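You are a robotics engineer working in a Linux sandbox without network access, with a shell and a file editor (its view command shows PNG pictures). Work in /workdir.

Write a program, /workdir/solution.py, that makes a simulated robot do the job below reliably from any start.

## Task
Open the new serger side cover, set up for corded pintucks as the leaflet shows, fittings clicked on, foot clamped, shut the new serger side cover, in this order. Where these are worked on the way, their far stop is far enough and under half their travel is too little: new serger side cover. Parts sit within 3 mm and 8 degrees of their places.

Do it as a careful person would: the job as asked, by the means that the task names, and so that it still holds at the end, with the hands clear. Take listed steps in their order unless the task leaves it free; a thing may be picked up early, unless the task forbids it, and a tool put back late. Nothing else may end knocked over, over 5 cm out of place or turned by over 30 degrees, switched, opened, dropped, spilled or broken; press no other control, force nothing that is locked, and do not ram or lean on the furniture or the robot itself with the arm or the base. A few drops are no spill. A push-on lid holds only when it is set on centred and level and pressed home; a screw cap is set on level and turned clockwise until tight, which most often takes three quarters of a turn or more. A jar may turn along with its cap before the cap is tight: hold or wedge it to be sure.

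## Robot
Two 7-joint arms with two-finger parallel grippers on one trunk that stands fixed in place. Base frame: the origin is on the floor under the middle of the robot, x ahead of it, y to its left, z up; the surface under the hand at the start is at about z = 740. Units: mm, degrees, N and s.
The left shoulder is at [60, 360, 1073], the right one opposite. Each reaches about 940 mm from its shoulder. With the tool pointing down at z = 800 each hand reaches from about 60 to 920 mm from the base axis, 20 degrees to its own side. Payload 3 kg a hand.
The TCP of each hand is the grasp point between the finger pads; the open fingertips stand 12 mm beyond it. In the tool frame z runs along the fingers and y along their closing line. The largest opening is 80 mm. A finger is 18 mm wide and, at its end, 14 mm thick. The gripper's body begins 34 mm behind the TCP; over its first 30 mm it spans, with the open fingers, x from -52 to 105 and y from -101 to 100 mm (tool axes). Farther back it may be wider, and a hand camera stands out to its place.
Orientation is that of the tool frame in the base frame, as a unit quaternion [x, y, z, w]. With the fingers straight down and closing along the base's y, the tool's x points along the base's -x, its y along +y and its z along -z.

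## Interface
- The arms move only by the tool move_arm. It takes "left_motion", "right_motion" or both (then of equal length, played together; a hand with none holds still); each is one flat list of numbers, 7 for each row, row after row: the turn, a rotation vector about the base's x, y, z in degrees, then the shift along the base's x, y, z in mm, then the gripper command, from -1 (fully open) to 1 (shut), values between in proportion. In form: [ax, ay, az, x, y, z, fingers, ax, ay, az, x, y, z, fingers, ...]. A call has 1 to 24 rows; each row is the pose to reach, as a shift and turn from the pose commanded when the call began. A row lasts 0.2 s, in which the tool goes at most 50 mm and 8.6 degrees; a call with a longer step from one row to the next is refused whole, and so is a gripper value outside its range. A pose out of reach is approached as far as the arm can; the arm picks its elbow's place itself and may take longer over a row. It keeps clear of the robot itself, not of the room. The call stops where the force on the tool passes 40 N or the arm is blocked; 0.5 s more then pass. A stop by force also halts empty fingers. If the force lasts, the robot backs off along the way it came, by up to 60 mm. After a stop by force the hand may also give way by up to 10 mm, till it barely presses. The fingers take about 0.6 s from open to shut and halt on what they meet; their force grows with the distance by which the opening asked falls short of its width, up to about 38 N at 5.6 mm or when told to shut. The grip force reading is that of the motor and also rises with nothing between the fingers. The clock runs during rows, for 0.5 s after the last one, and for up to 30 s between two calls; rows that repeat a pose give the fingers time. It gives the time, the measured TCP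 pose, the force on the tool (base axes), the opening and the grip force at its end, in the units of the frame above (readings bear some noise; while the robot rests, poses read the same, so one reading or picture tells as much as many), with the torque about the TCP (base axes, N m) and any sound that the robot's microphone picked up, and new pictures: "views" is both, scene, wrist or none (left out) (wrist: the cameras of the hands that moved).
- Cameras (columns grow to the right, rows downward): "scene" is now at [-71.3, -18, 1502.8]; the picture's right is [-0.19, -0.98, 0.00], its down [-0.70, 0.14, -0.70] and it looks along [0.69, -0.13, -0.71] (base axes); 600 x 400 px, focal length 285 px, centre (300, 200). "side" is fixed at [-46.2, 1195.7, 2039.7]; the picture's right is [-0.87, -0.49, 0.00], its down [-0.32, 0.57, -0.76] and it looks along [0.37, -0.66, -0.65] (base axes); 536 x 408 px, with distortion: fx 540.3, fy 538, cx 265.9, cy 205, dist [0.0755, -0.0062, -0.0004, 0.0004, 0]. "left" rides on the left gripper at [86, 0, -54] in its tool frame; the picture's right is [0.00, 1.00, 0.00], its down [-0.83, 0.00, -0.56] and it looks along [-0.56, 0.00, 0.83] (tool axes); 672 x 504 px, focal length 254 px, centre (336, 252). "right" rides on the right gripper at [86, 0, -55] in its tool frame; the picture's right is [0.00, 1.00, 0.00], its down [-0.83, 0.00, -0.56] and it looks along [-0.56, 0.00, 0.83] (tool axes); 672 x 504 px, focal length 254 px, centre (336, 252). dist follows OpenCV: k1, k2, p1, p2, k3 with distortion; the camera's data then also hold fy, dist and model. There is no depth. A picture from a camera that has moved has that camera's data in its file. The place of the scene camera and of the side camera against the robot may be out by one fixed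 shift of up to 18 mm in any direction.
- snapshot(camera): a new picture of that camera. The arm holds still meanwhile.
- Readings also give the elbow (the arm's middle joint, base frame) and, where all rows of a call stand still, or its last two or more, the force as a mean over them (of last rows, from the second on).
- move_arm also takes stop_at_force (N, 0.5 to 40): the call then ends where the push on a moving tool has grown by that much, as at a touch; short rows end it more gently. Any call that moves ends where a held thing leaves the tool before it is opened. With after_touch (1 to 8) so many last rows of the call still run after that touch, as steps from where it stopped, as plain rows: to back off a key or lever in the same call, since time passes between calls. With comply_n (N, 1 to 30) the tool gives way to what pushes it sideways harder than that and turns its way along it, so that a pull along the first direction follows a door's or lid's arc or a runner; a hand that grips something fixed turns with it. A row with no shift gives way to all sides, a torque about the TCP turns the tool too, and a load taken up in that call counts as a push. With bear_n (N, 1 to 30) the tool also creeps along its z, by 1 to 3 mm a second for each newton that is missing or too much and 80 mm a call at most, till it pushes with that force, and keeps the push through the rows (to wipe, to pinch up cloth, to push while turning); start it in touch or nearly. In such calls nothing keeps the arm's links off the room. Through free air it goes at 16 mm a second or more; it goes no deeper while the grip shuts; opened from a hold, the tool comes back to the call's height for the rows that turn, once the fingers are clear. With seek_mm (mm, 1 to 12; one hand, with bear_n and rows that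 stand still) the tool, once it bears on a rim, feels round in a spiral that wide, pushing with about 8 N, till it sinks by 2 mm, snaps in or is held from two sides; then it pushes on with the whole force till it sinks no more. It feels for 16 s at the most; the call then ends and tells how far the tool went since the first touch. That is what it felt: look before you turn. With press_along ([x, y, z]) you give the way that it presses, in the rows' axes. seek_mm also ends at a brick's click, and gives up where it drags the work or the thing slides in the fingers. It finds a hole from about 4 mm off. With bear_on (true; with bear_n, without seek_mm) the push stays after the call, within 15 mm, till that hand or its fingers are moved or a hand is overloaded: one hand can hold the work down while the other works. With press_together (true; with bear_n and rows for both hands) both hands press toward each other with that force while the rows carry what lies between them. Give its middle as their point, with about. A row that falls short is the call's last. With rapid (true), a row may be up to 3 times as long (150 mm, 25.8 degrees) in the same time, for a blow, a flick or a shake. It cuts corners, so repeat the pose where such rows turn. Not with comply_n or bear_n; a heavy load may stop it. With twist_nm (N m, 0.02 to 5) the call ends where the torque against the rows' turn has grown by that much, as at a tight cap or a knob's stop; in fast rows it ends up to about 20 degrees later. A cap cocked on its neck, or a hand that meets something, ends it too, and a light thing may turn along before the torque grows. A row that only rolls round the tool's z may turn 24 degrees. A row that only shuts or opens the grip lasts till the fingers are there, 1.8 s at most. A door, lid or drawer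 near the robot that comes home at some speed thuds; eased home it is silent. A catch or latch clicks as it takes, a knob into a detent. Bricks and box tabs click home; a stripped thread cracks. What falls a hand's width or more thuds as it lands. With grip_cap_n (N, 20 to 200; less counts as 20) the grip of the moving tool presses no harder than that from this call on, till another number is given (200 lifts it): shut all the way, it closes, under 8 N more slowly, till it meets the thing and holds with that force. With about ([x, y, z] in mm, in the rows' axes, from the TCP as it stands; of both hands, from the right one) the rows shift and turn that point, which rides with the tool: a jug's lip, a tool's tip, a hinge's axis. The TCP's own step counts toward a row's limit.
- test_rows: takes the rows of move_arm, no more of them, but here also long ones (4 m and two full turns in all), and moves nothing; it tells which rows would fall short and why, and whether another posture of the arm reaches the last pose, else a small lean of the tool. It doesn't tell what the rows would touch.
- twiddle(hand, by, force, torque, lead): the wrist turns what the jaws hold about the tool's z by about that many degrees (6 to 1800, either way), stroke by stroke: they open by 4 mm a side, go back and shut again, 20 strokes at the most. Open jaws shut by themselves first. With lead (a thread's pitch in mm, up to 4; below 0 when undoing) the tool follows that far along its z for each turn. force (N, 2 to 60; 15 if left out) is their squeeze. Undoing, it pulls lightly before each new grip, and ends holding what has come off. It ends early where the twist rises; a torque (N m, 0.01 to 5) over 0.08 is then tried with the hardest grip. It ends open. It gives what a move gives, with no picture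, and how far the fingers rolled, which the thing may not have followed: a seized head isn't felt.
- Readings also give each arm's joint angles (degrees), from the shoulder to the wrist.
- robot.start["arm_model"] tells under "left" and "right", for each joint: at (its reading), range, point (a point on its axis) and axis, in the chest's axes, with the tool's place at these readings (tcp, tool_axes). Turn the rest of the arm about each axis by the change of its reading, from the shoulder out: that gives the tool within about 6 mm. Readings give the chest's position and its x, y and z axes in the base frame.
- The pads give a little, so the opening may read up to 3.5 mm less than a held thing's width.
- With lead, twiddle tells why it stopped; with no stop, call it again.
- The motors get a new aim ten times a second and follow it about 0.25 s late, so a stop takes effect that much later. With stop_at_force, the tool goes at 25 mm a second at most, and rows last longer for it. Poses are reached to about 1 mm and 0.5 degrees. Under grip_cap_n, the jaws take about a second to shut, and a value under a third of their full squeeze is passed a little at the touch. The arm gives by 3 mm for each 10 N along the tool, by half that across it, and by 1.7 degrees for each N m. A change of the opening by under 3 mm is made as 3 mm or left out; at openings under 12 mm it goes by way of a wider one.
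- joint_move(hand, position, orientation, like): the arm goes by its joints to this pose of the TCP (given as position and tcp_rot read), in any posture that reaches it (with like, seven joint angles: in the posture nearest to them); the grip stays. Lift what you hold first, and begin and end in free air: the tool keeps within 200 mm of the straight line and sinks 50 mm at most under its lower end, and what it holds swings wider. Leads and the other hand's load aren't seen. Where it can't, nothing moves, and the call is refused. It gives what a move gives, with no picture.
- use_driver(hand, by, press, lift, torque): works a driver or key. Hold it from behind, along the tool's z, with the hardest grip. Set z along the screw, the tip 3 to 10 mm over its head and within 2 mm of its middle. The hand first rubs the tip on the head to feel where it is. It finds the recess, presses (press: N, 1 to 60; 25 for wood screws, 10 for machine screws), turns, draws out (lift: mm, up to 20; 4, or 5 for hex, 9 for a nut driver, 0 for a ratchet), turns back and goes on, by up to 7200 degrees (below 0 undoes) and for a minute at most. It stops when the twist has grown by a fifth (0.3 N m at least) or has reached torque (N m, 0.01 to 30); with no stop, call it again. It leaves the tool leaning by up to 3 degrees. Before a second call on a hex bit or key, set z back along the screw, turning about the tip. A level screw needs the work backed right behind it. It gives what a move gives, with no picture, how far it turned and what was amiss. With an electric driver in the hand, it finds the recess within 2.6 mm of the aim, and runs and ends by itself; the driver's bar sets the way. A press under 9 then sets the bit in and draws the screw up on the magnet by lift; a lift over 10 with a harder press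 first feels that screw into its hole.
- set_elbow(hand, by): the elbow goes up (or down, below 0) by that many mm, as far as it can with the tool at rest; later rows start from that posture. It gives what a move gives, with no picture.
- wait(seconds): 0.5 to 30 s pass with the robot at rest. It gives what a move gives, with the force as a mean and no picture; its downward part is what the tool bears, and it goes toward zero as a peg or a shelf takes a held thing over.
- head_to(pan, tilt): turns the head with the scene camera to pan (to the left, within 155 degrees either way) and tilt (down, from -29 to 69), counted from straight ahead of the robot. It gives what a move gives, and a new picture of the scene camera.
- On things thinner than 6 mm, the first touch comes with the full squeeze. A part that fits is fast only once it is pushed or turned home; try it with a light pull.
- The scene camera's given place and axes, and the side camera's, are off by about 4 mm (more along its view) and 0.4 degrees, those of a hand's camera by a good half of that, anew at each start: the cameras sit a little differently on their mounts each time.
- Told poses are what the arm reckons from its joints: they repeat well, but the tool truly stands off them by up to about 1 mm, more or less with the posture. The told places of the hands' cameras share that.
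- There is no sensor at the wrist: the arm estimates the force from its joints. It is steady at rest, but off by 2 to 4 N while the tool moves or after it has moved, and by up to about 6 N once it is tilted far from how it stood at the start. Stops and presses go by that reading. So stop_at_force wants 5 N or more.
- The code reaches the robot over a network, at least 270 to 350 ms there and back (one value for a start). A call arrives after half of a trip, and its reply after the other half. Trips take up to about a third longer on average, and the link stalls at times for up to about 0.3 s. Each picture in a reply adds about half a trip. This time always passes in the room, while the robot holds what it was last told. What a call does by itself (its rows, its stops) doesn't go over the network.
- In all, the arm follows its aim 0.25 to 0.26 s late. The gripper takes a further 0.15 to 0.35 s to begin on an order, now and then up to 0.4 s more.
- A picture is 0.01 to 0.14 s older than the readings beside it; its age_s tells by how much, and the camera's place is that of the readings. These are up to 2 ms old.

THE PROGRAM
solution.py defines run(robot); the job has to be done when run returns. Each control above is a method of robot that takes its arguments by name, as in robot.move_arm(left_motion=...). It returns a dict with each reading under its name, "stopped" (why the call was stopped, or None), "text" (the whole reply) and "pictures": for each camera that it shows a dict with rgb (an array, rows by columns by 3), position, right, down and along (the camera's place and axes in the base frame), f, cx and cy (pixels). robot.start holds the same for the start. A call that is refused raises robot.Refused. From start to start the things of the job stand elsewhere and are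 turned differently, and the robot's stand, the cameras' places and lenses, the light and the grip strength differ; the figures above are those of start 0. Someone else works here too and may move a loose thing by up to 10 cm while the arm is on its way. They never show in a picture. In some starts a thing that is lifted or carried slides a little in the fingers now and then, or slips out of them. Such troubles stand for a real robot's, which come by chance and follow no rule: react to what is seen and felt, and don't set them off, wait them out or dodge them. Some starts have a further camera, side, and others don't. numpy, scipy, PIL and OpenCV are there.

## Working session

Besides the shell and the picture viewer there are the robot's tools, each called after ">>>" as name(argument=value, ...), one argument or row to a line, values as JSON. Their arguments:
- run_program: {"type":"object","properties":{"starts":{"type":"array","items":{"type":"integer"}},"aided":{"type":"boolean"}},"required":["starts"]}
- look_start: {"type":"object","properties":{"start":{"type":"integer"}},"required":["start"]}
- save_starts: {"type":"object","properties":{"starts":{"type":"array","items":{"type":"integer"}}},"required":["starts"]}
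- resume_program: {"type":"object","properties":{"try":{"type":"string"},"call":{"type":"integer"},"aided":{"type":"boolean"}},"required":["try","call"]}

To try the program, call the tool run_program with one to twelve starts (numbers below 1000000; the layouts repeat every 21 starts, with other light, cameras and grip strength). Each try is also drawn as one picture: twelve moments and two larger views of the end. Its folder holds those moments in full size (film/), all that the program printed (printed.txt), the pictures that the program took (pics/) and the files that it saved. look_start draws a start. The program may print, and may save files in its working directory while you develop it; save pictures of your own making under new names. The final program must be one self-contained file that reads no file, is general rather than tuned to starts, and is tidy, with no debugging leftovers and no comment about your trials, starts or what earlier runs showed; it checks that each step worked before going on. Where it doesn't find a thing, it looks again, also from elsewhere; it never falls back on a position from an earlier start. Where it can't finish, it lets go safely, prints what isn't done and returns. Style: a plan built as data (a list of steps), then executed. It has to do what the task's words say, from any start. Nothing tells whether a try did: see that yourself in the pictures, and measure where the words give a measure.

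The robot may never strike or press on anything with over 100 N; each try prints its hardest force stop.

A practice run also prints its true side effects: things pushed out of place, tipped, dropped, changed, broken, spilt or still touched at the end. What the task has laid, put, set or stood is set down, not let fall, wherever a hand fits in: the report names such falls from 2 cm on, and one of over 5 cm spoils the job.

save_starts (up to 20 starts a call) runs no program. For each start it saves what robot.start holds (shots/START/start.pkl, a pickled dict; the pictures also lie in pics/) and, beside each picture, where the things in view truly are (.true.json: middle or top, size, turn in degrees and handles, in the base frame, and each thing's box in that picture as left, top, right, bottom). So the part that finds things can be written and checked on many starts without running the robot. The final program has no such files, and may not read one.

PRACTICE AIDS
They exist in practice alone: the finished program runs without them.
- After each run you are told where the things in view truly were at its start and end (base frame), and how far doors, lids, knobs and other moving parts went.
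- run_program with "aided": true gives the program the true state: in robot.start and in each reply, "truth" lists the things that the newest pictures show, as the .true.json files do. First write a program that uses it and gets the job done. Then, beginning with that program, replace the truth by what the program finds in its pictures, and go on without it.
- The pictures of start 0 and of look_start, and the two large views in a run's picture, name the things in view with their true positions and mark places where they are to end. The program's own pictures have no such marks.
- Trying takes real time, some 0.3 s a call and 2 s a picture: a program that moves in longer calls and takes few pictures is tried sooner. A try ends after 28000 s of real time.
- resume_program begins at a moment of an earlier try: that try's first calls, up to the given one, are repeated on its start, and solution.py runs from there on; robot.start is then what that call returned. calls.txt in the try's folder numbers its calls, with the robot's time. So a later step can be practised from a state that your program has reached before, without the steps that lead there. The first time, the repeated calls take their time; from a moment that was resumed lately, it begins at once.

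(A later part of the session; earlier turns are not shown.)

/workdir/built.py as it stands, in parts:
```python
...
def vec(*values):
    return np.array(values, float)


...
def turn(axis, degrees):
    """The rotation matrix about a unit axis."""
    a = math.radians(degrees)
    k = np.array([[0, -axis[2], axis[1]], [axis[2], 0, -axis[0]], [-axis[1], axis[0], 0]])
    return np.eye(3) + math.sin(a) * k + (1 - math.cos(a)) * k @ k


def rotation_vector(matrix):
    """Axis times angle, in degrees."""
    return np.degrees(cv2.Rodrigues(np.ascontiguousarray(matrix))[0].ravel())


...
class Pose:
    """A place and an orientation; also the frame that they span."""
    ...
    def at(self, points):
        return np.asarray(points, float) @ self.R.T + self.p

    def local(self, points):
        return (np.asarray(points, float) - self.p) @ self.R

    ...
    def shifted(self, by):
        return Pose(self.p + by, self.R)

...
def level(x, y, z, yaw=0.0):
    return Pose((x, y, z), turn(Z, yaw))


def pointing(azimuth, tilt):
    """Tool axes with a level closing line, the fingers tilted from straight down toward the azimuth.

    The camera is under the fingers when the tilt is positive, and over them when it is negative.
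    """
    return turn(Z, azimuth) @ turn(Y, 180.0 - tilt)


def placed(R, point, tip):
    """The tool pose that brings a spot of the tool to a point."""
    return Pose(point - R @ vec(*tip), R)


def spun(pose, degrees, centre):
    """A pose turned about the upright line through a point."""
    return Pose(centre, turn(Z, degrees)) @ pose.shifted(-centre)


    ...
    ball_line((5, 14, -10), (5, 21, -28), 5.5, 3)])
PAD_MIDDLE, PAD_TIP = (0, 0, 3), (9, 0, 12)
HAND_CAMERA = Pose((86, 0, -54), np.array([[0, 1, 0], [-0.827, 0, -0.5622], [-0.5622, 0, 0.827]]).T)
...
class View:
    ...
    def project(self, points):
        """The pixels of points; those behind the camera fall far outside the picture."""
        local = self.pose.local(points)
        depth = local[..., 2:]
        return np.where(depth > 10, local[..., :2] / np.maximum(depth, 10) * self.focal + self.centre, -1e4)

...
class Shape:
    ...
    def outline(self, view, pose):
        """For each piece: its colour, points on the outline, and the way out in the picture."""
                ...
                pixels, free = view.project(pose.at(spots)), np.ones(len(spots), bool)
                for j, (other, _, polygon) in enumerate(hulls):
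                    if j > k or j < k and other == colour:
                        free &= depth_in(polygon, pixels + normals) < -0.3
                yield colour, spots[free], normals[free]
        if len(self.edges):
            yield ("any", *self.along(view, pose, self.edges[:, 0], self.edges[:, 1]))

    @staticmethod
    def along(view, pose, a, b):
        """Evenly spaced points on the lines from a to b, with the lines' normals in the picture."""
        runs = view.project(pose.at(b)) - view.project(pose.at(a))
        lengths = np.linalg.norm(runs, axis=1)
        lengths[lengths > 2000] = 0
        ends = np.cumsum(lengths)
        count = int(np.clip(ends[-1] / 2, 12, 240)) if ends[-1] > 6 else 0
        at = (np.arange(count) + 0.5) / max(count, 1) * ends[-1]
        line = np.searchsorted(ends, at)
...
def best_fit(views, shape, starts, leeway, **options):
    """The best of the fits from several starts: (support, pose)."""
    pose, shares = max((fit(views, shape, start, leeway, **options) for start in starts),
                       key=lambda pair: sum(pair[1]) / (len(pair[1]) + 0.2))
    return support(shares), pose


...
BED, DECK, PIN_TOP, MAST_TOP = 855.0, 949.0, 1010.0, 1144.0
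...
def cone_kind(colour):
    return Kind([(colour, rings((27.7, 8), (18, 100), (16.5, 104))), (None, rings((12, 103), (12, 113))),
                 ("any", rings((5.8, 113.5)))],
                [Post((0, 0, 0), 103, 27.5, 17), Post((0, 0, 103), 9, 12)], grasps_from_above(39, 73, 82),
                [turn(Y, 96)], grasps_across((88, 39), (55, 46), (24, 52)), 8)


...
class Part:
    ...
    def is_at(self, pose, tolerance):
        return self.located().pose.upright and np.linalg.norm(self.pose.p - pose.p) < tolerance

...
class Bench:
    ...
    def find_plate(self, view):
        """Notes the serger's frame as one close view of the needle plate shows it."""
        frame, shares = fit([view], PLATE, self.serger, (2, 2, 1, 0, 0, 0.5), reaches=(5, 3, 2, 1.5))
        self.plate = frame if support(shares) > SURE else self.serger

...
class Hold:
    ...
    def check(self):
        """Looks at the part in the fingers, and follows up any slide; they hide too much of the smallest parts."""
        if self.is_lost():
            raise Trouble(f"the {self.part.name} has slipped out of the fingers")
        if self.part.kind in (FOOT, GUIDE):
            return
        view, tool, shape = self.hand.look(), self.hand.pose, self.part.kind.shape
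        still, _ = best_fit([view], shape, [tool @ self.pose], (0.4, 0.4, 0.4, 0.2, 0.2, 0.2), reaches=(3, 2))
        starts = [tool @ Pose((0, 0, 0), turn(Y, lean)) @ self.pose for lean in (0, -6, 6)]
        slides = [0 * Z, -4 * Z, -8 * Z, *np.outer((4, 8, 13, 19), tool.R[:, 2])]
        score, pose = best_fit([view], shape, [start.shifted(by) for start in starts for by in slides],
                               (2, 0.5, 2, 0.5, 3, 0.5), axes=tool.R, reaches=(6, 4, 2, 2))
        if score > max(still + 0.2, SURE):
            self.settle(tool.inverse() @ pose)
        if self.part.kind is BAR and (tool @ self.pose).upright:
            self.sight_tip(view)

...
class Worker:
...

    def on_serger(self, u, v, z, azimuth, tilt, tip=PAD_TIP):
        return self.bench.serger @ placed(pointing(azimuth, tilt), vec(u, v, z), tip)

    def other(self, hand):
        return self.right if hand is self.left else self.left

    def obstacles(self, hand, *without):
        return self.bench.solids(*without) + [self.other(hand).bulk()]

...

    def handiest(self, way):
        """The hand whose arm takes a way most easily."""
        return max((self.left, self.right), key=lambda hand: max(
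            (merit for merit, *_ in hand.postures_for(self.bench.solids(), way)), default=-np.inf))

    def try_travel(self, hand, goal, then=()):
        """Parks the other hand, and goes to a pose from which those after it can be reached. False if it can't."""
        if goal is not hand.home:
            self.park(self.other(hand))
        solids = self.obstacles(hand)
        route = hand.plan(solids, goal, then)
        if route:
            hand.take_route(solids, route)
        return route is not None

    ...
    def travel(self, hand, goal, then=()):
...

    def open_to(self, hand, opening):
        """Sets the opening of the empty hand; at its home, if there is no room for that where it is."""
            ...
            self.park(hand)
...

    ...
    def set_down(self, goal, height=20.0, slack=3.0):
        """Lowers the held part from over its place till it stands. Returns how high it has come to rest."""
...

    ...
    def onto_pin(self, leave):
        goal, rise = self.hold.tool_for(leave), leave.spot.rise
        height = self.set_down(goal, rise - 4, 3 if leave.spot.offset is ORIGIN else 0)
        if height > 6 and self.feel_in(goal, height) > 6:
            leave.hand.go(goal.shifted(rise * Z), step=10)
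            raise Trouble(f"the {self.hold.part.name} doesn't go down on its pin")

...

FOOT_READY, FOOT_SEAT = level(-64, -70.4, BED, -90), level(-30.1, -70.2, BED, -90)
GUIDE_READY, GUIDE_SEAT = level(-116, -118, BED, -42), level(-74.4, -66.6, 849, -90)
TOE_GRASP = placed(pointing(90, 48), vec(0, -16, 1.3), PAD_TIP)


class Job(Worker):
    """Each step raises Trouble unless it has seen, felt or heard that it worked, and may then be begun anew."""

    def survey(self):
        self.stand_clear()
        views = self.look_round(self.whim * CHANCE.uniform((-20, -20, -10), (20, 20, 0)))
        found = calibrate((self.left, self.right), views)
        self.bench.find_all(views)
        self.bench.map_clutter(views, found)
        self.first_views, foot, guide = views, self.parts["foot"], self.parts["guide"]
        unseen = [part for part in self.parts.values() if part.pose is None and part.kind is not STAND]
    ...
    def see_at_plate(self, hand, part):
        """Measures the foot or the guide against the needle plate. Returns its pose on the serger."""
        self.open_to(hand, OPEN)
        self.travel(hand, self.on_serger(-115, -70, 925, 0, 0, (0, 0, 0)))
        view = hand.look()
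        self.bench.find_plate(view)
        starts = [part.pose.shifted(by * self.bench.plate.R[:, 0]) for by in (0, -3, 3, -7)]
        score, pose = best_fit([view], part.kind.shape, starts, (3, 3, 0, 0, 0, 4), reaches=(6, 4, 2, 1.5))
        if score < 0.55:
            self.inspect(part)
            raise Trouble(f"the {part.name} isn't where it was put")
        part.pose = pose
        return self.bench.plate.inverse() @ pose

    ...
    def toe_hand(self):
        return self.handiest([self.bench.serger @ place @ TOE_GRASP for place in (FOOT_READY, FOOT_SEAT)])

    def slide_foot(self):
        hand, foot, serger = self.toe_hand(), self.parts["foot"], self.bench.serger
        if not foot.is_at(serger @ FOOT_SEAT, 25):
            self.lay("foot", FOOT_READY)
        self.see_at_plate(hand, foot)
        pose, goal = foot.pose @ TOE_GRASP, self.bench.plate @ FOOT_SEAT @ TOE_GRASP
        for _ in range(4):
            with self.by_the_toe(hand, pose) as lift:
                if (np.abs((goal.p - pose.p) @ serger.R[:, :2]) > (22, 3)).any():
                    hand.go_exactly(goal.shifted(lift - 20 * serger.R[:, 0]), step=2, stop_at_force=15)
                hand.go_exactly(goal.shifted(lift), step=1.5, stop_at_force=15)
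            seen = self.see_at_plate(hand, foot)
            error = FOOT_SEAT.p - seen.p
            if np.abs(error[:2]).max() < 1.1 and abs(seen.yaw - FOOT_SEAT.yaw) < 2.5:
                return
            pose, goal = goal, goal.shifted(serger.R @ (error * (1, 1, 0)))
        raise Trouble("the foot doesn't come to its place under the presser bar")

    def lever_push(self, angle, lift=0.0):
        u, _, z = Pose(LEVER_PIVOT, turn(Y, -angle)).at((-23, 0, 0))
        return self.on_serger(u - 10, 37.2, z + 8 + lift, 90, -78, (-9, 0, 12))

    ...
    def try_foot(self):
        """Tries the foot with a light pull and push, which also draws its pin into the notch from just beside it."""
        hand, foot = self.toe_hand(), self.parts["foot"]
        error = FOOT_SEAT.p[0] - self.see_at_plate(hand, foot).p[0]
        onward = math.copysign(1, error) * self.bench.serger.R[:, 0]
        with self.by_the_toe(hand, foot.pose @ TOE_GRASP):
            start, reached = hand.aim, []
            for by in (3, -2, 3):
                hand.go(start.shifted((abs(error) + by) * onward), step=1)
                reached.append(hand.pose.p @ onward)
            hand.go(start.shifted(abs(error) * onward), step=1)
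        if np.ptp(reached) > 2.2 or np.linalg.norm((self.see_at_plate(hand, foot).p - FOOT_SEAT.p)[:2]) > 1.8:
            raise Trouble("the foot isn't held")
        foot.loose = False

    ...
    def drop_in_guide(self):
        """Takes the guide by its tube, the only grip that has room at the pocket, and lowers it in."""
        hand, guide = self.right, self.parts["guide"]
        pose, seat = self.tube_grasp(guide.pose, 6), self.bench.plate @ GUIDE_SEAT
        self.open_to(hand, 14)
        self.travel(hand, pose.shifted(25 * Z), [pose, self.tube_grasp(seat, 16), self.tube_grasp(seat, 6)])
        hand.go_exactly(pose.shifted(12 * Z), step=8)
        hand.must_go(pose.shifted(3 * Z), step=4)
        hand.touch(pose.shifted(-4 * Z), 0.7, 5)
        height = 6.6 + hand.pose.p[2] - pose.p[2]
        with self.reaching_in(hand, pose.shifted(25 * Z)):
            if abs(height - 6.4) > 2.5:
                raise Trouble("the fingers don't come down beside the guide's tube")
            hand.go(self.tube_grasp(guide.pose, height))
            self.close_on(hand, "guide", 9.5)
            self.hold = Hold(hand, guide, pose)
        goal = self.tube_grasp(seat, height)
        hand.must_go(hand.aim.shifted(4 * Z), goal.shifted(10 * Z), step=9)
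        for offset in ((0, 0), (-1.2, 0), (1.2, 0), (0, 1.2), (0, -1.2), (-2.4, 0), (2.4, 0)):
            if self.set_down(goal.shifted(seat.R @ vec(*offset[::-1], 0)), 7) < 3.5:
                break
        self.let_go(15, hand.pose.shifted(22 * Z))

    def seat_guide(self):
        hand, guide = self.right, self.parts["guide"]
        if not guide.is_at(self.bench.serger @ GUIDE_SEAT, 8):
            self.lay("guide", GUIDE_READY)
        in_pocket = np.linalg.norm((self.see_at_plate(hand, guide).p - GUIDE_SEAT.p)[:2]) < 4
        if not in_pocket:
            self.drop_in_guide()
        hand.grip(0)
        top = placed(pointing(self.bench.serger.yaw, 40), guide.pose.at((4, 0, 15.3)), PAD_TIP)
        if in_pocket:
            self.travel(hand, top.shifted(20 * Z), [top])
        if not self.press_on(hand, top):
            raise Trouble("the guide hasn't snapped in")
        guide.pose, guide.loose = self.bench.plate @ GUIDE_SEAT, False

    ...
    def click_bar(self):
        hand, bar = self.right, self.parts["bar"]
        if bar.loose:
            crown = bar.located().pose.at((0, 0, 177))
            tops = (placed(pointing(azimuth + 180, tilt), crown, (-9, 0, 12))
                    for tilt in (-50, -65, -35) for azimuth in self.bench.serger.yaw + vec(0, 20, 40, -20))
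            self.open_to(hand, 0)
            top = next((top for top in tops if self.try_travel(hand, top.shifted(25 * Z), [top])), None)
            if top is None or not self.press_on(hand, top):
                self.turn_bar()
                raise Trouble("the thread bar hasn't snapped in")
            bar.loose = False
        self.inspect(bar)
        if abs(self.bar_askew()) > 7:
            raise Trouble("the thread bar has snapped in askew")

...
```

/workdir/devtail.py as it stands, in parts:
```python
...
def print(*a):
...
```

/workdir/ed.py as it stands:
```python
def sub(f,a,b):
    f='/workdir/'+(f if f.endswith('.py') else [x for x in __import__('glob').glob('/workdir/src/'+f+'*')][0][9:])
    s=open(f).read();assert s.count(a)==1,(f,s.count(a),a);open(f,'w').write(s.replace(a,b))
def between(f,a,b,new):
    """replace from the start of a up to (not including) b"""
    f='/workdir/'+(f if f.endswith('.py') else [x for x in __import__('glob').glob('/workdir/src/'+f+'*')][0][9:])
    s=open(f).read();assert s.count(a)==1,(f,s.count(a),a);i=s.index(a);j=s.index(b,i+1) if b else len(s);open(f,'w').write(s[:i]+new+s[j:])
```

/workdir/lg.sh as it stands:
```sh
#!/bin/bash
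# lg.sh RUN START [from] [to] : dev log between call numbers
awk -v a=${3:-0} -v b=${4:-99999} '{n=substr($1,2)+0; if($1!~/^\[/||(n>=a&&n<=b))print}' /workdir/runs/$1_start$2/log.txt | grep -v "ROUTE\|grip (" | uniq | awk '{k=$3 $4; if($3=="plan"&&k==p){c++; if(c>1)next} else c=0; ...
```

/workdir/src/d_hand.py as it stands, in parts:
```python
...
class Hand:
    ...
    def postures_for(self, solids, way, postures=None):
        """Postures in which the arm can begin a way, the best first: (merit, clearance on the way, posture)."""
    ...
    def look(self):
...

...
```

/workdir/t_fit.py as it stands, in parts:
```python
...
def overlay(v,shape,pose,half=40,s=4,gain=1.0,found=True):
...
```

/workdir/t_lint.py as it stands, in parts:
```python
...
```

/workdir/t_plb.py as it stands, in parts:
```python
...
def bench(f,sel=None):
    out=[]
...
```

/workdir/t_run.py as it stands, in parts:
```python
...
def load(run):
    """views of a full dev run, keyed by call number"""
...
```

```bash
cd /workdir; export OMP_NUM_THREADS=1; cat > e_tmp.py <<'E'
from ed import *
sub('a_','''def spun(pose''','''def tipped(point, azimuth, tilt):
    """The tool's pose with the fingers leaning toward the azimuth, and the lower edge of their tips at a point."""
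    return placed(pointing(azimuth + 180 * (tilt < 0), tilt), point, (math.copysign(9, tilt), 0, 12))


def spun(pose''')
sub('b_','PAD_MIDDLE, PAD_TIP = (0, 0, 3), (9, 0, 12)','PAD_MIDDLE = (0, 0, 3)')
between('j_','    def on_serger(','    def other(','')
between('j_','    def handiest(','    def try_travel(','''    def handiest(self, ways):
        """Of some ways by name: the hand whose arm takes one most easily, and the name of that way."""
        def ease(hand, name):
            return max((merit for merit, *_ in hand.postures_for(self.obstacles(hand), ways[name])), default=-np.inf)
        return max(itertools.product((self.left, self.right), ways), key=lambda pair: ease(*pair))

''')
sub('k_','TOE_GRASP = placed(pointing(90, 48), vec(0, -16, 1.3), PAD_TIP)','TOE_GRASP = tipped(vec(0, -16, 1.3), 90, 48)')
sub('k_','level(-30.1, -70.2, BED, -90)','level(-29.6, -70.4, BED, -90)')
between('k_','        self.travel(hand, self.on_serger(-115','        score, pose = best_fit([view], part.kind.shape, starts','''        self.travel(hand, self.bench.serger @ Pose((-115, -70, 925), pointing(0, 0)))
        view = hand.look()
        self.bench.find_plate(view)
        u, v, z = self.bench.plate.local(part.pose.p)
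        starts = [Pose(self.bench.plate.at((u + by, v, BED if z > BED - 2.5 else z)), part.pose.R)
                  for by in (0, -3, 3, -7)]
''')
sub('k_','''        return self.handiest([self.bench.serger @ place @ TOE_GRASP for place in (FOOT_READY, FOOT_SEAT)])''',
'''        return self.handiest({"slide": [self.bench.serger @ place @ TOE_GRASP for place in (FOOT_READY, FOOT_SEAT)]})[0]''')
sub('k_','np.abs(error[:2]).max() < 1.1 and','(np.abs(error[:2]) < (0.8, 1.1)).all() and')
sub('k_','self.on_serger(u - 10, 37.2, z + 8 + lift, 90, -78, (-9, 0, 12))','self.bench.serger @ tipped(vec(u - 10, 37.2, z + 8 + lift), -90, -78)')
sub('k_','''        if np.ptp(reached) > 2.2 or np.linalg.norm((self.see_at_plate(hand, foot).p - FOOT_SEAT.p)[:2]) > 1.8:''',
'''        if np.ptp(reached) > 2.2 or (np.abs(self.see_at_plate(hand, foot).p - FOOT_SEAT.p)[:2] > (0.9, 1.8)).any():''')
between('k_','''    @staticmethod
    def tube_grasp''','        self.open_to(hand, 14)','''    def drop_in_guide(self, hand, tilt):
        """Takes the guide by its tube, the only grip that has room at the pocket, and lowers it in."""
        guide, seat = self.parts["guide"], self.bench.plate @ GUIDE_SEAT
        pose = by_the_tube(guide.pose, tilt, 6)
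''')
sub('k_','[pose, self.tube_grasp(seat, 16), self.tube_grasp(seat, 6)]','[pose, by_the_tube(seat, tilt, 16), by_the_tube(seat, tilt, 6)]')
sub('k_','self.tube_grasp(guide.pose, height)','by_the_tube(guide.pose, tilt, height)')
sub('k_','self.tube_grasp(seat, height)','by_the_tube(seat, tilt, height)')
sub('k_','''

class Job(Worker):''','''

def by_the_tube(guide, tilt, height):
    return guide @ tipped(vec(4, -1, height), 90, tilt)


class Job(Worker):''')
sub('k_','''        hand, guide = self.right, self.parts["guide"]
        if not guide.is_at(self.bench.serger @ GUIDE_SEAT, 8):
''','''        guide, serger = self.parts["guide"], self.bench.serger
        hand, tilt = self.handiest({tilt: [by_the_tube(serger @ place, tilt, 10) for place in (GUIDE_READY, GUIDE_SEAT)]
                                    for tilt in (40, -53)})
        if not guide.is_at(serger @ GUIDE_SEAT, 8):
''')
sub('k_','self.drop_in_guide()','self.drop_in_guide(hand, tilt)')
sub('k_','placed(pointing(self.bench.serger.yaw, 40), guide.pose.at((4, 0, 15.3)), PAD_TIP)','tipped(guide.pose.at((4, 0, 15.3)), serger.yaw, tilt)')
sub('k_','''(placed(pointing(azimuth + 180, tilt), crown, (-9, 0, 12))
''','''(tipped(crown, azimuth, tilt)
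''')
E
python e_tmp.py; python -c "import dev"; python t_lint.py; N=45 W=200 ./lg.sh 052 120 295 323
```

```text
unused []
[295 t620]   look right [147.8, -335.1, 1035.7] az 135 tilt -0 gap 39.4
[295 t620]   measure follow_up holder 3 True [148.0, -335.0, 949.0] yaw 115.0 lean 0 by [0.2, 0.1, 0.0] [0.86]
[295 t620] ##### done: put a cone holder on the right pin
[295 t620]   move yellow cone right tilt -50 -50 az 55 125 room 12 10 [0.0, 0.0, 160.0] pin 1 [153.0, -258.8, 953.0] yaw 105.0 lean 0 offset 0.0 [0.0, 0.0, 0.0] 1s
[299 t628]   look right [-49.5, -602.3, 977.4] az 55 tilt -50 gap 51.5
[301 t631]   look right [-49.6, -602.3, 882.7] az 55 tilt -50 gap 51.5
[301 t631]   measure approach yellow cone True [-51.6, -603.7, 740.0] yaw 35.0 lean 0 by [-0.2, -0.1, 0.0] [1.0]
[301 t631]   measure approach yellow cone True [-51.6, -603.8, 740.0] yaw 35.0 lean 0 by [0.0, -0.0, 0.0] [1.0, 1.0]
[304 t637]   touch short 0.8 [-50.2, -603.1, 827.6]
[305 t639]   HOLD yellow cone 40.0
[309 t649]   carried 37 top 1200
[310 t650]   look right [152.9, -256.7, 1107.2] az 125 tilt -50 gap 31.7
[313 t656]   call move_arm right [152.6, -258.1, 1077.5] F [1.1, 1.7, 1.7] gap 31.7 [] stopped in row 9 (right hand): the force 
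[314 t658]   call move_arm right [152.9, -257.5, 1077.4] F [1.4, 1.1, 1.4] gap 31.7 [] stopped in row 3 (right hand): the force 
[314 t658]   touch short 39.7 [152.9, -257.5, 1077.4]
[314 t658]   set_down height 36.7
[315 t675]   call move_arm right [151.3, -251.3, 1078.4] F [0.1, -3.0, 7.4] gap 31.7 []  ['the right tool went since the first touch: [-3.3, 5.0, 0.8]']
[315 t675]   feel_in height 37.7
[316 t677] ##### trouble: put the yellow cone on the middle pin: the yellow cone doesn't go down on its pin
[317 t680]   REFUSED what was gripped has slipped out of the fingers [745.0, -12.0, 1151.0] [33.0, 46.0, 6.0, 44.0, -40.0, 90.0, -78.0] [741.0, -9.0, 1176.0] [30.0, 47.0, 11.0, 38.0, -35.0, 93.0, -76.
[317 t680] ##### trouble: put the yellow cone on the middle pin: what was gripped has slipped out of the fingers
[322 t689]   look left [-27.7, 180.4, 1219.8] az -10 tilt 8 gap 79.9
```

```bash
cd /workdir; export OMP_NUM_THREADS=1; cat > t_tmp.py <<'E'
from t_run import *
rig,V,F,_=load('052_start120')
P=pickle.load(open('runs/052_start120/views.pkl','rb'))
d=[v for v in P['views'] if v['n']==310][0];hold=Pose(*d['hold'][1:]);v=V[310]
K=cone_kind('yellow')
im=np.uint8(np.clip(v.raw/v.white*220,0,255)).copy()
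for col,spots,n in K.shape.outline(v,v.tool@hold):
    for p in v.project((v.tool@hold).at(spots)): cv2.circle(im,tuple(int(x) for x in p),0,(255,0,255),-1)
cv2.imwrite('v/a.png',cv2.resize(im,None,fx=1.5,fy=1.5)[...,::-1])
E
python t_tmp.py; grep -h "SLID\|HOLD.*cone" runs/04[57]*/log.txt runs/05[12]*/log.txt | grep -B1 SLID | cut -c1-120 | grep -v "^--" | head -50; for f in runs/04[57]*/log.txt runs/05[12]*/log.txt; do awk -v f=$f '/HOLD/{g=$NF;w=$4 $5;on=1;next} on&&/ look /{d=$NF-g; if(d>0.7||d<-0.7) print f,$1,w,g,$NF; on=0}' $f; done
```

```text
[253 t540]   SLID in hand [-0.0, 0.7, 5.3] [-0.8, 0.6, 0.2]
[331 t698]   HOLD blue cone 40.0
[411 t873]   SLID in hand [-7.9, -1.1, -0.3] [0.4, -10.4, 0.4]
[380 t806]   HOLD blue cone 39.4
[456 t963]   SLID in hand [-1.3, -0.0, 0.5] [0.0, 0.0, 0.0]
[462 t972]   SLID in hand [-0.5, 0.0, 0.4] [0.0, 0.0, 0.0]
[224 t476]   SLID in hand [-0.5, -0.1, 4.9] [-0.3, -0.7, 0.0]
[247 t523]   SLID in hand [-0.5, 0.2, 5.6] [-0.4, -1.2, 0.0]
[382 t795]   HOLD blue cone 40.6
[458 t975]   SLID in hand [-0.7, -0.8, 16.5] [-0.6, -1.4, -0.1]
[329 t741]   HOLD blue cone 39.8
[404 t900]   SLID in hand [-0.9, -0.0, 0.7] [0.0, 0.0, 0.0]
[349 t746]   HOLD blue cone 39.4
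[446 t950]   SLID in hand [-1.6, 0.0, 0.9] [0.0, 0.0, 0.0]
[376 t858]   HOLD blue cone 39.6
[405 t928]   SLID in hand [-0.7, 0.3, 3.1] [0.0, 1.8, 0.0]
[452 t1018]   SLID in hand [-0.8, -0.0, -0.9] [0.0, 0.0, 0.0]
[469 t996]   HOLD blue cone 39.4
[555 t1176]   SLID in hand [-0.8, 0.0, 2.1] [0.0, 0.0, 0.0]
[233 t486]   SLID in hand [-0.6, 0.5, 5.6] [-0.2, 0.8, 0.0]
[258 t539]   SLID in hand [-0.7, 0.8, 2.1] [-0.8, -0.5, 0.1]
[392 t815]   HOLD blue cone 39.8
[467 t974]   SLID in hand [-1.4, -0.0, 1.0] [0.0, 0.0, 0.0]
[330 t697]   HOLD blue cone 40.5
[409 t871]   SLID in hand [-0.7, 0.0, 0.2] [0.0, 0.0, 0.0]
[415 t880]   SLID in hand [-0.5, -0.0, 0.1] [0.0, 0.0, 0.0]
[382 t868]   HOLD blue cone 39.4
[547 t1223]   SLID in hand [-3.2, 0.0, 2.1] [0.0, 0.0, 0.0]
[553 t1233]   SLID in hand [0.3, 0.0, -0.2] [0.0, 0.0, 0.0]
[559 t1242]   SLID in hand [-0.0, -0.0, 0.2] [0.0, 0.0, 0.0]
[565 t1252]   SLID in hand [0.4, -0.0, -0.0] [0.0, 0.0, 0.0]
[571 t1262]   SLID in hand [-0.2, 0.0, -0.2] [0.0, 0.0, 0.0]
[577 t1271]   SLID in hand [-0.4, 0.0, 0.4] [0.0, 0.0, 0.0]
[583 t1281]   SLID in hand [0.3, 0.0, -0.1] [0.0, 0.0, 0.0]
[589 t1290]   SLID in hand [-0.6, -0.0, -0.0] [0.0, 0.0, 0.0]
[496 t1042]   HOLD blue cone 40.3
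[575 t1204]   SLID in hand [-2.1, -0.0, 1.4] [0.0, 0.0, 0.0]
[338 t690]   HOLD blue cone 40.5
[398 t825]   SLID in hand [0.3, -0.1, 4.6] [0.1, 0.8, -0.0]
[426 t879]   SLID in hand [-2.8, -0.0, 1.7] [0.0, 0.0, 0.0]
[250 t512]   SLID in hand [-0.2, 0.3, 1.4] [-0.1, -1.4, -0.0]
[338 t700]   HOLD blue cone 40.3
[411 t855]   SLID in hand [-3.0, -0.0, 1.7] [0.0, 0.0, 0.0]
[417 t864]   SLID in hand [0.0, -0.0, 0.0] [0.0, 0.0, 0.0]
[373 t761]   HOLD blue cone 40.1
[455 t935]   SLID in hand [-3.7, 0.0, 2.8] [0.0, 0.0, 0.0]
[461 t944]   SLID in hand [0.3, 0.0, -0.2] [0.0, 0.0, 0.0]
[249 t527]   SLID in hand [-0.6, -0.0, 2.8] [-0.1, -0.2, 0.0]
[272 t577]   SLID in hand [-0.1, 0.6, 6.1] [-0.7, -1.3, 0.1]
[429 t910]   HOLD blue cone 40.5
runs/045_start24/log.txt [65 foot17.7 17.7 29.9
runs/045_start24/log.txt [100 guide9.0 9.0 26.1
runs/045_start24/log.txt [215 guide9.6 9.6 38.9
runs/045_start24/log.txt [253 holder2 27.8 26.7
runs/045_start25/log.txt [86 foot17.8 17.8 29.9
runs/045_start25/log.txt [118 guide9.0 9.0 25.9
runs/045_start25/log.txt [239 guide9.7 9.7 39.1
runs/045_start26/log.txt [62 foot17.9 17.9 29.9
runs/045_start26/log.txt [94 guide9.0 9.0 26.0
runs/045_start26/log.txt [210 guide9.7 9.7 39.0
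runs/045_start26/log.txt [224 holder1 27.8 26.6
runs/045_start26/log.txt [247 holder2 28.0 26.5
runs/045_start26/log.txt [290 yellowcone 40.8 39.6
runs/045_start26/log.txt [336 bluecone 40.3 80.0
runs/045_start34/log.txt [61 foot17.8 17.8 29.7
runs/045_start34/log.txt [93 guide8.8 8.8 25.9
runs/045_start36/log.txt [61 foot17.9 17.9 29.9
runs/045_start36/log.txt [97 guide9.0 9.0 26.0
runs/045_start36/log.txt [206 guide9.7 9.7 39.0
runs/045_start37/log.txt [62 foot17.6 17.6 29.7
runs/045_start37/log.txt [96 guide8.8 8.8 26.0
runs/045_start37/log.txt [231 guide9.5 9.5 38.9
runs/045_start38/log.txt [62 foot17.7 17.7 29.7
runs/045_start38/log.txt [93 guide8.9 8.9 25.9
runs/045_start38/log.txt [206 guide9.3 9.3 39.0
runs/045_start38/log.txt [217 holder1 25.4 80.0
runs/045_start38/log.txt [358 orangecone 39.5 38.5
runs/045_start40/log.txt [77 foot17.8 17.8 29.8
runs/045_start40/log.txt [128 foot17.8 17.8 29.8
runs/045_start40/log.txt [161 guide9.0 9.0 26.0
runs/045_start40/log.txt [331 guide9.7 9.7 39.0
runs/047_start42/log.txt [62 foot17.6 17.6 29.6
runs/047_start42/log.txt [98 guide9.0 9.0 25.7
runs/047_start42/log.txt [219 guide9.4 9.4 39.0
runs/047_start42/log.txt [233 holder1 27.7 26.1
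runs/047_start42/log.txt [258 holder2 27.7 26.9
runs/047_start42/log.txt [325 orangecone 40.2 80.0
runs/047_start43/log.txt [63 foot17.7 17.7 29.6
runs/047_start43/log.txt [96 guide8.8 8.8 25.8
runs/047_start43/log.txt [213 guide9.5 9.5 39.1
runs/047_start44/log.txt [62 foot17.9 17.9 30.0
runs/047_start44/log.txt [96 guide9.0 9.0 26.1
runs/047_start44/log.txt [203 guide9.8 9.8 39.0
runs/047_start44/log.txt [364 orangecone 40.2 39.4
runs/047_start44/log.txt [436 cap19.5 19.5 80.0
runs/047_start48/log.txt [65 foot18.0 18.0 29.9
runs/047_start48/log.txt [101 guide9.0 9.0 25.9
runs/047_start48/log.txt [210 guide9.7 9.7 25.6
runs/047_start48/log.txt [238 guide29.5 29.5 40.7
runs/047_start48/log.txt [338 guide9.4 9.4 26.3
runs/047_start48/log.txt [378 guide9.7 9.7 38.9
runs/047_start49/log.txt [64 foot17.8 17.8 29.8
runs/047_start49/log.txt [89 guide9.0 9.0 80.0
runs/047_start49/log.txt [214 guide29.4 29.4 40.5
runs/047_start49/log.txt [248 guide29.4 29.4 41.4
runs/047_start49/log.txt [276 guide29.4 29.4 41.4
runs/047_start49/log.txt [321 guide9.0 9.0 80.0
runs/047_start50/log.txt [64 foot18.0 18.0 30.0
runs/047_start50/log.txt [106 guide9.0 9.0 26.1
runs/047_start50/log.txt [220 guide9.6 9.6 39.0
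runs/047_start51/log.txt [64 foot17.8 17.8 30.0
runs/047_start51/log.txt [101 guide8.9 8.9 25.9
runs/047_start51/log.txt [215 guide9.6 9.6 38.9
runs/047_start51/log.txt [250 holder1 28.1 27.4
runs/047_start52/log.txt [63 foot18.0 18.0 29.9
runs/047_start52/log.txt [96 guide9.2 9.2 26.0
runs/047_start52/log.txt [258 guide9.9 9.9 38.9
runs/047_start53/log.txt [64 foot17.8 17.8 29.8
runs/047_start53/log.txt [96 guide9.0 9.0 26.0
runs/047_start53/log.txt [233 guide9.5 9.5 39.0
runs/047_start53/log.txt [249 holder1 27.8 26.8
runs/047_start53/log.txt [272 holder2 27.0 25.8
runs/047_start53/log.txt [340 orangecone 40.5 80.0
runs/047_start54/log.txt [68 foot17.8 17.8 29.9
runs/047_start54/log.txt [102 guide9.0 9.0 25.9
runs/047_start56/log.txt [66 foot17.9 17.9 29.6
runs/047_start56/log.txt [84 foot17.9 17.9 29.6
runs/047_start56/log.txt [119 guide9.0 9.0 25.7
runs/047_start56/log.txt [230 guide9.4 9.4 39.0
runs/047_start60/log.txt [61 foot18.0 18.0 30.0
runs/047_start60/log.txt [96 guide9.1 9.1 25.9
runs/047_start60/log.txt [206 guide9.6 9.6 38.9
runs/047_start60/log.txt [266 holder3 27.4 25.9
runs/047_start60/log.txt [315 orangecone 39.6 38.4
runs/051_start44/log.txt [60 foot17.9 17.9 30.0
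runs/051_start44/log.txt [94 guide9.0 9.0 26.1
runs/051_start44/log.txt [201 guide9.8 9.8 39.0
runs/051_start44/log.txt [264 holder2 28.1 79.6
runs/051_start44/log.txt [319 holder3 27.3 26.5
runs/051_start44/log.txt [407 yellowcone 39.4 38.2
runs/051_start44/log.txt [533 bar7.4 7.4 8.2
runs/051_start48/log.txt [64 foot18.0 18.0 29.9
runs/051_start48/log.txt [101 guide9.0 9.0 25.9
runs/051_start48/log.txt [238 guide9.7 9.7 38.9
runs/051_start49/log.txt [64 foot17.9 17.9 29.8
runs/051_start49/log.txt [96 guide9.0 9.0 25.9
runs/051_start49/log.txt [210 guide9.6 9.6 39.0
runs/051_start51/log.txt [63 foot17.8 17.8 30.0
runs/051_start51/log.txt [97 guide8.9 8.9 25.9
runs/051_start51/log.txt [230 guide9.6 9.6 38.9
runs/051_start51/log.txt [244 holder2 27.4 25.5
runs/051_start51/log.txt [389 reel40.3 40.3 79.5
runs/051_start54/log.txt [64 foot17.8 17.8 29.9
runs/051_start54/log.txt [98 guide9.0 9.0 25.9
runs/051_start54/log.txt [221 guide9.5 9.5 39.1
runs/051_start54/log.txt [367 reel40.1 40.1 79.9
runs/052_start117/log.txt [67 foot17.6 17.6 29.6
runs/052_start117/log.txt [103 guide8.8 8.8 26.0
runs/052_start117/log.txt [224 guide9.6 9.6 39.2
runs/052_start118/log.txt [62 foot17.9 17.9 29.6
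runs/052_start118/log.txt [94 guide8.7 8.7 25.8
runs/052_start118/log.txt [202 guide9.5 9.5 39.1
runs/052_start118/log.txt [237 holder1 24.7 23.2
runs/052_start118/log.txt [373 yellowcone 40.3 39.5
runs/052_start119/log.txt [67 foot17.9 17.9 29.9
runs/052_start119/log.txt [86 foot17.7 17.7 29.6
runs/052_start119/log.txt [123 guide8.8 8.8 26.0
runs/052_start119/log.txt [232 guide9.6 9.6 39.0
runs/052_start120/log.txt [64 foot17.8 17.8 29.7
runs/052_start120/log.txt [98 guide8.8 8.8 26.0
runs/052_start120/log.txt [228 guide9.5 9.5 38.9
runs/052_start120/log.txt [310 yellowcone 40.0 31.7
runs/052_start121/log.txt [62 foot17.6 17.6 29.6
runs/052_start121/log.txt [101 guide8.8 8.8 25.8
runs/052_start121/log.txt [214 guide9.6 9.6 39.0
runs/052_start122/log.txt [62 foot18.0 18.0 30.0
runs/052_start122/log.txt [92 guide9.0 9.0 26.0
runs/052_start122/log.txt [202 guide9.6 9.6 39.0
runs/052_start123/log.txt [72 foot17.9 17.9 29.8
runs/052_start123/log.txt [110 guide8.9 8.9 25.9
runs/052_start123/log.txt [219 guide9.5 9.5 39.0
runs/052_start123/log.txt [401 cap19.1 19.1 79.6
runs/052_start124/log.txt [70 foot18.0 18.0 29.8
runs/052_start124/log.txt [102 guide9.0 9.0 26.0
runs/052_start125/log.txt [67 foot17.7 17.7 29.9
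runs/052_start125/log.txt [99 guide9.0 9.0 26.0
runs/052_start125/log.txt [217 guide9.7 9.7 39.1
runs/052_start126/log.txt [66 foot17.9 17.9 29.8
runs/052_start126/log.txt [87 foot17.6 17.6 80.0
runs/052_start127/log.txt [63 foot17.7 17.7 29.7
runs/052_start127/log.txt [96 guide9.0 9.0 25.8
runs/052_start127/log.txt [212 guide9.6 9.6 39.0
runs/052_start127/log.txt [293 yellowcone 40.5 39.3
runs/052_start128/log.txt [63 foot18.1 18.1 29.8
runs/052_start128/log.txt [96 guide8.8 8.8 25.9
runs/052_start128/log.txt [207 guide9.6 9.6 39.0
```

View /workdir/v/a.png

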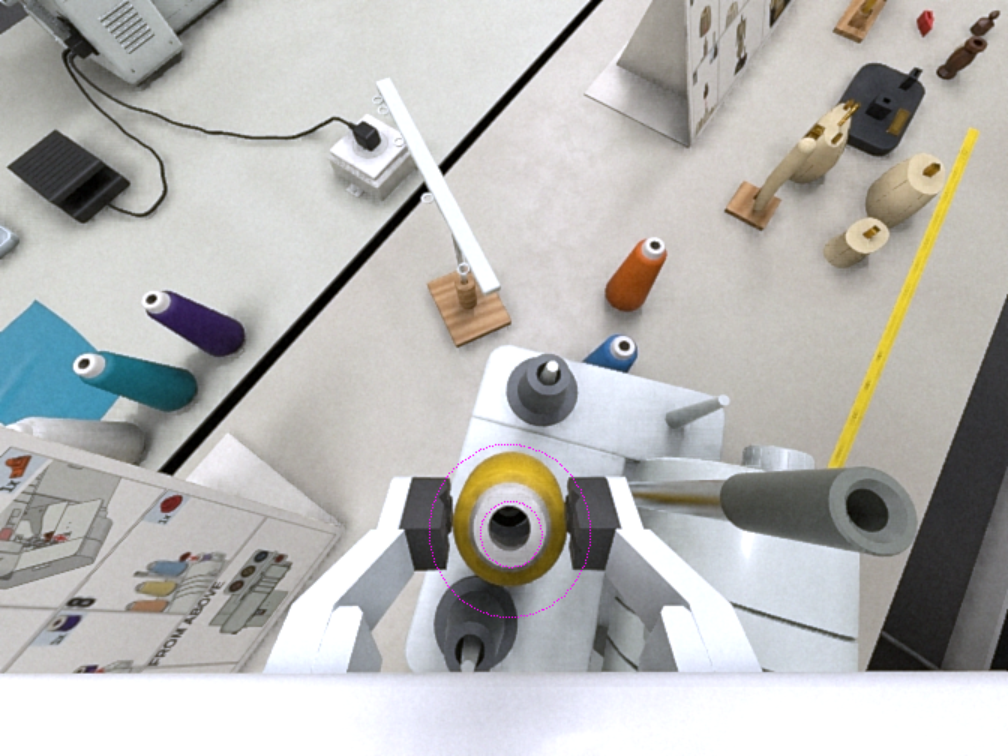

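```bash
cd /workdir; export OMP_NUM_THREADS=1; cat > t_tmp.py <<'E'
from t_run import *
rig,V,F,_=load('052_start120')
P=pickle.load(open('runs/052_start120/views.pkl','rb'))
d=[v for v in P['views'] if v['n']==310][0];hold=Pose(*d['hold'][1:]);v=V[310]
K=cone_kind('yellow');tool=v.tool;shape=K.shape
print(best_fit([v], shape, [tool @ hold], (0.4, 0.4, 0.4, 0.2, 0.2, 0.2), reaches=(3, 2))[0], F.local((tool@hold).p))
ims=[]
for lean in (0,-6,6):
  for dz in (0,-8,-16,-24,-32,-40):
    sc,p=best_fit([v],shape,[(tool@Pose((0,0,0),turn(Y,lean))@hold).shifted(dz*Z)],(2,.5,2,.5,3,.5),axes=tool.R,reaches=(6,4,2,2))
    print(lean,dz,round(sc,2),F.local(p.p).round(1),rotation_vector(p.R@(tool@hold).R.T).round(1))
    if lean==0: ims.append(overlay(v,shape,p,60,2))
cv2.imwrite('v/a.png',np.hstack(ims)[...,::-1])
E
python t_tmp.py
```

```text
0.271523178807947 [ 153.53842067 -258.19461003 1019.50040758]
0 0 0.42 [ 152.6 -255.  1015.2] [ 0.9  0.8 -0. ]
0 -8 0.43 [ 152.6 -255.7 1011.6] [ 0.3  0.5 -0. ]
0 -16 0.85 [ 152.1 -258.5  985.6] [-1.2  0.  -0. ]
0 -24 0.92 [ 152.  -258.4  984.5] [-1.3  0.  -0. ]
0 -32 0.95 [ 152.  -258.4  983.6] [-1.4 -0.  -0. ]
0 -40 0.93 [ 151.9 -258.3  982.8] [-1.4  0.   0. ]
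-6 0 0.29 [ 149.6 -244.1 1013.5] [ 6.9  4.3 -0. ]
-6 -8 0.31 [ 150.5 -247.2 1008.1] [ 5.3  3.5 -0. ]
-6 -16 0.61 [ 151.2 -249.8  994.8] [4.6 2.9 0. ]
-6 -24 0.63 [ 149.7 -246.8  991.9] [ 6.7  3.8 -0. ]
-6 -32 0.71 [ 149.3 -245.3  986.1] [ 7.6  4.6 -0. ]
-6 -40 0.75 [ 149.4 -244.3  981.7] [ 8.1  5.  -0. ]
6 0 0.25 [ 156.2 -267.8 1017.6] [-4.5 -3.1 -0. ]
6 -8 0.24 [ 155.9 -266.9 1014. ] [-4.3 -2.9 -0. ]
6 -16 0.24 [ 154.2 -258.5 1004.9] [-1.4 -0.9  0. ]
6 -24 0.7 [ 154.5 -261.2  987.3] [-2.1 -1.6  0. ]
6 -32 0.9 [ 152.1 -258.7  983.8] [-1.5 -0.1 -0. ]
6 -40 0.93 [ 151.9 -258.6  982.9] [-1.5 -0.1  0. ]
```

View /workdir/v/a.png

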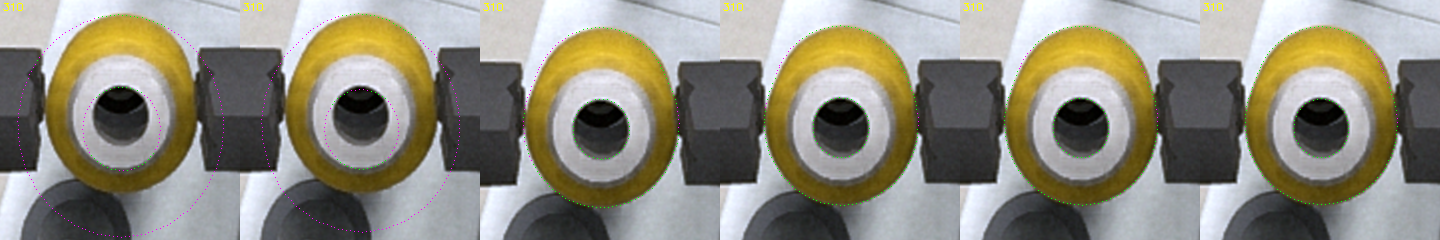

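```bash
cd /workdir; export OMP_NUM_THREADS=1; cat > e_tmp.py <<'E'
from ed import *
sub('j_','slides = [0 * Z, -4 * Z, -8 * Z, *np.outer((4, 8, 13, 19), tool.R[:, 2])]','slides = [*np.outer((0, -4, -8, -16, -30), Z), *np.outer((4, 8, 13, 19, 30), tool.R[:, 2])]')
sub('j_','''        height = self.set_down(goal, rise - 4, 3 if''','''        height = self.set_down(goal, min(rise - 4, leave.hand.pose.p[2] - goal.p[2]), 3 if''')
E
python e_tmp.py; python -c "import dev"; python t_lint.py; N=45 W=200 ./lg.sh 052 126 30 200 | grep -v " look "; ls runs/052_start126/*.b64
```

```text
unused []
j_ 262 126 height = self.set_down(goal, min(rise - 4, leave.hand.pose.p
[30 t54]   serger ([517.5, 69.9, 0.0], 19.98)
[30 t54]   find guide True [126.0, 93.0, 756.0] yaw -99.0 lean 0 13.3s
[30 t54]   find foot True [131.6, 143.9, 760.0] yaw -101.5 lean 0 2.5s
[30 t54]   find reel True [-243.2, -306.9, 740.0] yaw -20.0 lean 0 1.0s
[30 t54]   find cap True [-134.8, -355.4, 740.0] yaw -20.0 lean 0 0.5s
[30 t54]   find bar True [133.1, -428.8, 750.1] yaw -17.2 lean 0 18.2s
[30 t54]   find holder 1 True [-174.9, -565.6, 740.0] yaw -20.0 lean 0 1.5s
[30 t54]   find holder 2 True [-97.6, -471.3, 740.0] yaw -20.0 lean 0 1.4s
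[30 t54]   find holder 3 True [-27.7, -331.3, 740.0] yaw -20.0 lean 0 1.7s
[30 t54]   find orange cone True [52.7, -565.9, 740.0] yaw -20.0 lean 0 0.6s
[30 t54]   find yellow cone True [-61.7, -630.1, 740.0] yaw -20.0 lean 0 0.8s
[30 t54]   find blue cone True [-23.2, -491.0, 740.0] yaw -20.0 lean 0 0.7s
[32 t88]   plan left [161.6, 126.5, 841.0] az -10 tilt 0 None 0.0s [-17.0, -39.0, 9.0, 128.0, 6.0, 91.0, -10.0]
[42 t107]   measure spot foot True [132.2, 144.0, 760.0] yaw -101.1 lean 0 by [0.5, 0.2, 0.0] [0.87, 0.88]
[42 t107]   move foot left tilt -40 -40 az 9 90 room 4 12 [0.0, 0.0, 45.0] table [-79.9, 220.3, 740.0] yaw -20.0 lean 0 offset 0.0 [0.0, 0.0, 0.0] 8s
[52 t132]   measure approach foot True [132.4, 144.1, 760.0] yaw -101.2 lean 0 by [0.1, 0.2, 0.0] [0.99]
[52 t132]   measure approach foot True [132.3, 144.1, 760.0] yaw -101.1 lean 0 by [0.0, -0.0, 0.0] [0.91, 0.97]
[54 t137]   touch short 0.7 [130.1, 144.8, 773.5]
[55 t138]   HOLD foot 17.9
[60 t151]   carried 77 top 1135
[63 t157]   call move_arm left [-80.8, 218.7, 755.2] F [-3.3, 0.1, 2.5] gap 17.9 [] stopped in row 10 (left hand): the force 
[63 t157]   touch short 4.1 [-80.8, 218.7, 755.2]
[63 t157]   set_down height 0.1
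[66 t162]   measure follow_up foot True [-79.6, 220.4, 740.0] yaw -19.8 lean 0 by [0.2, 0.1, 0.0] [0.96]
[66 t162]   move foot left tilt 30 30 az 90 20 room 5 6 [0.0, 0.0, 45.0] bed [-64.0, -70.4, 855.0] yaw -90.0 lean 0 offset 0.0 [0.0, 0.0, 0.0] 1s
[73 t178]   measure approach foot True [-79.3, 220.7, 740.0] yaw -19.7 lean 0 by [0.2, 0.4, 0.0] [0.9]
[73 t178]   measure approach foot True [-79.8, 220.4, 740.0] yaw -19.6 lean 0 by [-0.3, -0.5, 0.0] [0.79, 0.87]
[76 t184]   touch short 0.9 [-81.4, 214.6, 755.2]
[77 t186]   HOLD foot 17.6
[83 t200]   REFUSED what was gripped has slipped out of the fingers [419.0, 53.0, 905.0] [68.0, 3.0, -24.0, 145.0, -48.0, 33.0, 91.0] [423.0, 41.0, 913.0] [82.0, 4.0, -36.0, 143.0, -51.0, 34.0, 102.0]
[83 t200] ##### trouble: lay the foot ready on the needle plate: what was gripped has slipped out of the fingers
runs/052_start126/state_0.b64
runs/052_start126/state_144.b64
runs/052_start126/state_157.b64
runs/052_start126/state_170.b64
runs/052_start126/state_182.b64
runs/052_start126/state_196.b64
runs/052_start126/state_211.b64
runs/052_start126/state_30.b64
runs/052_start126/state_83.b64
```

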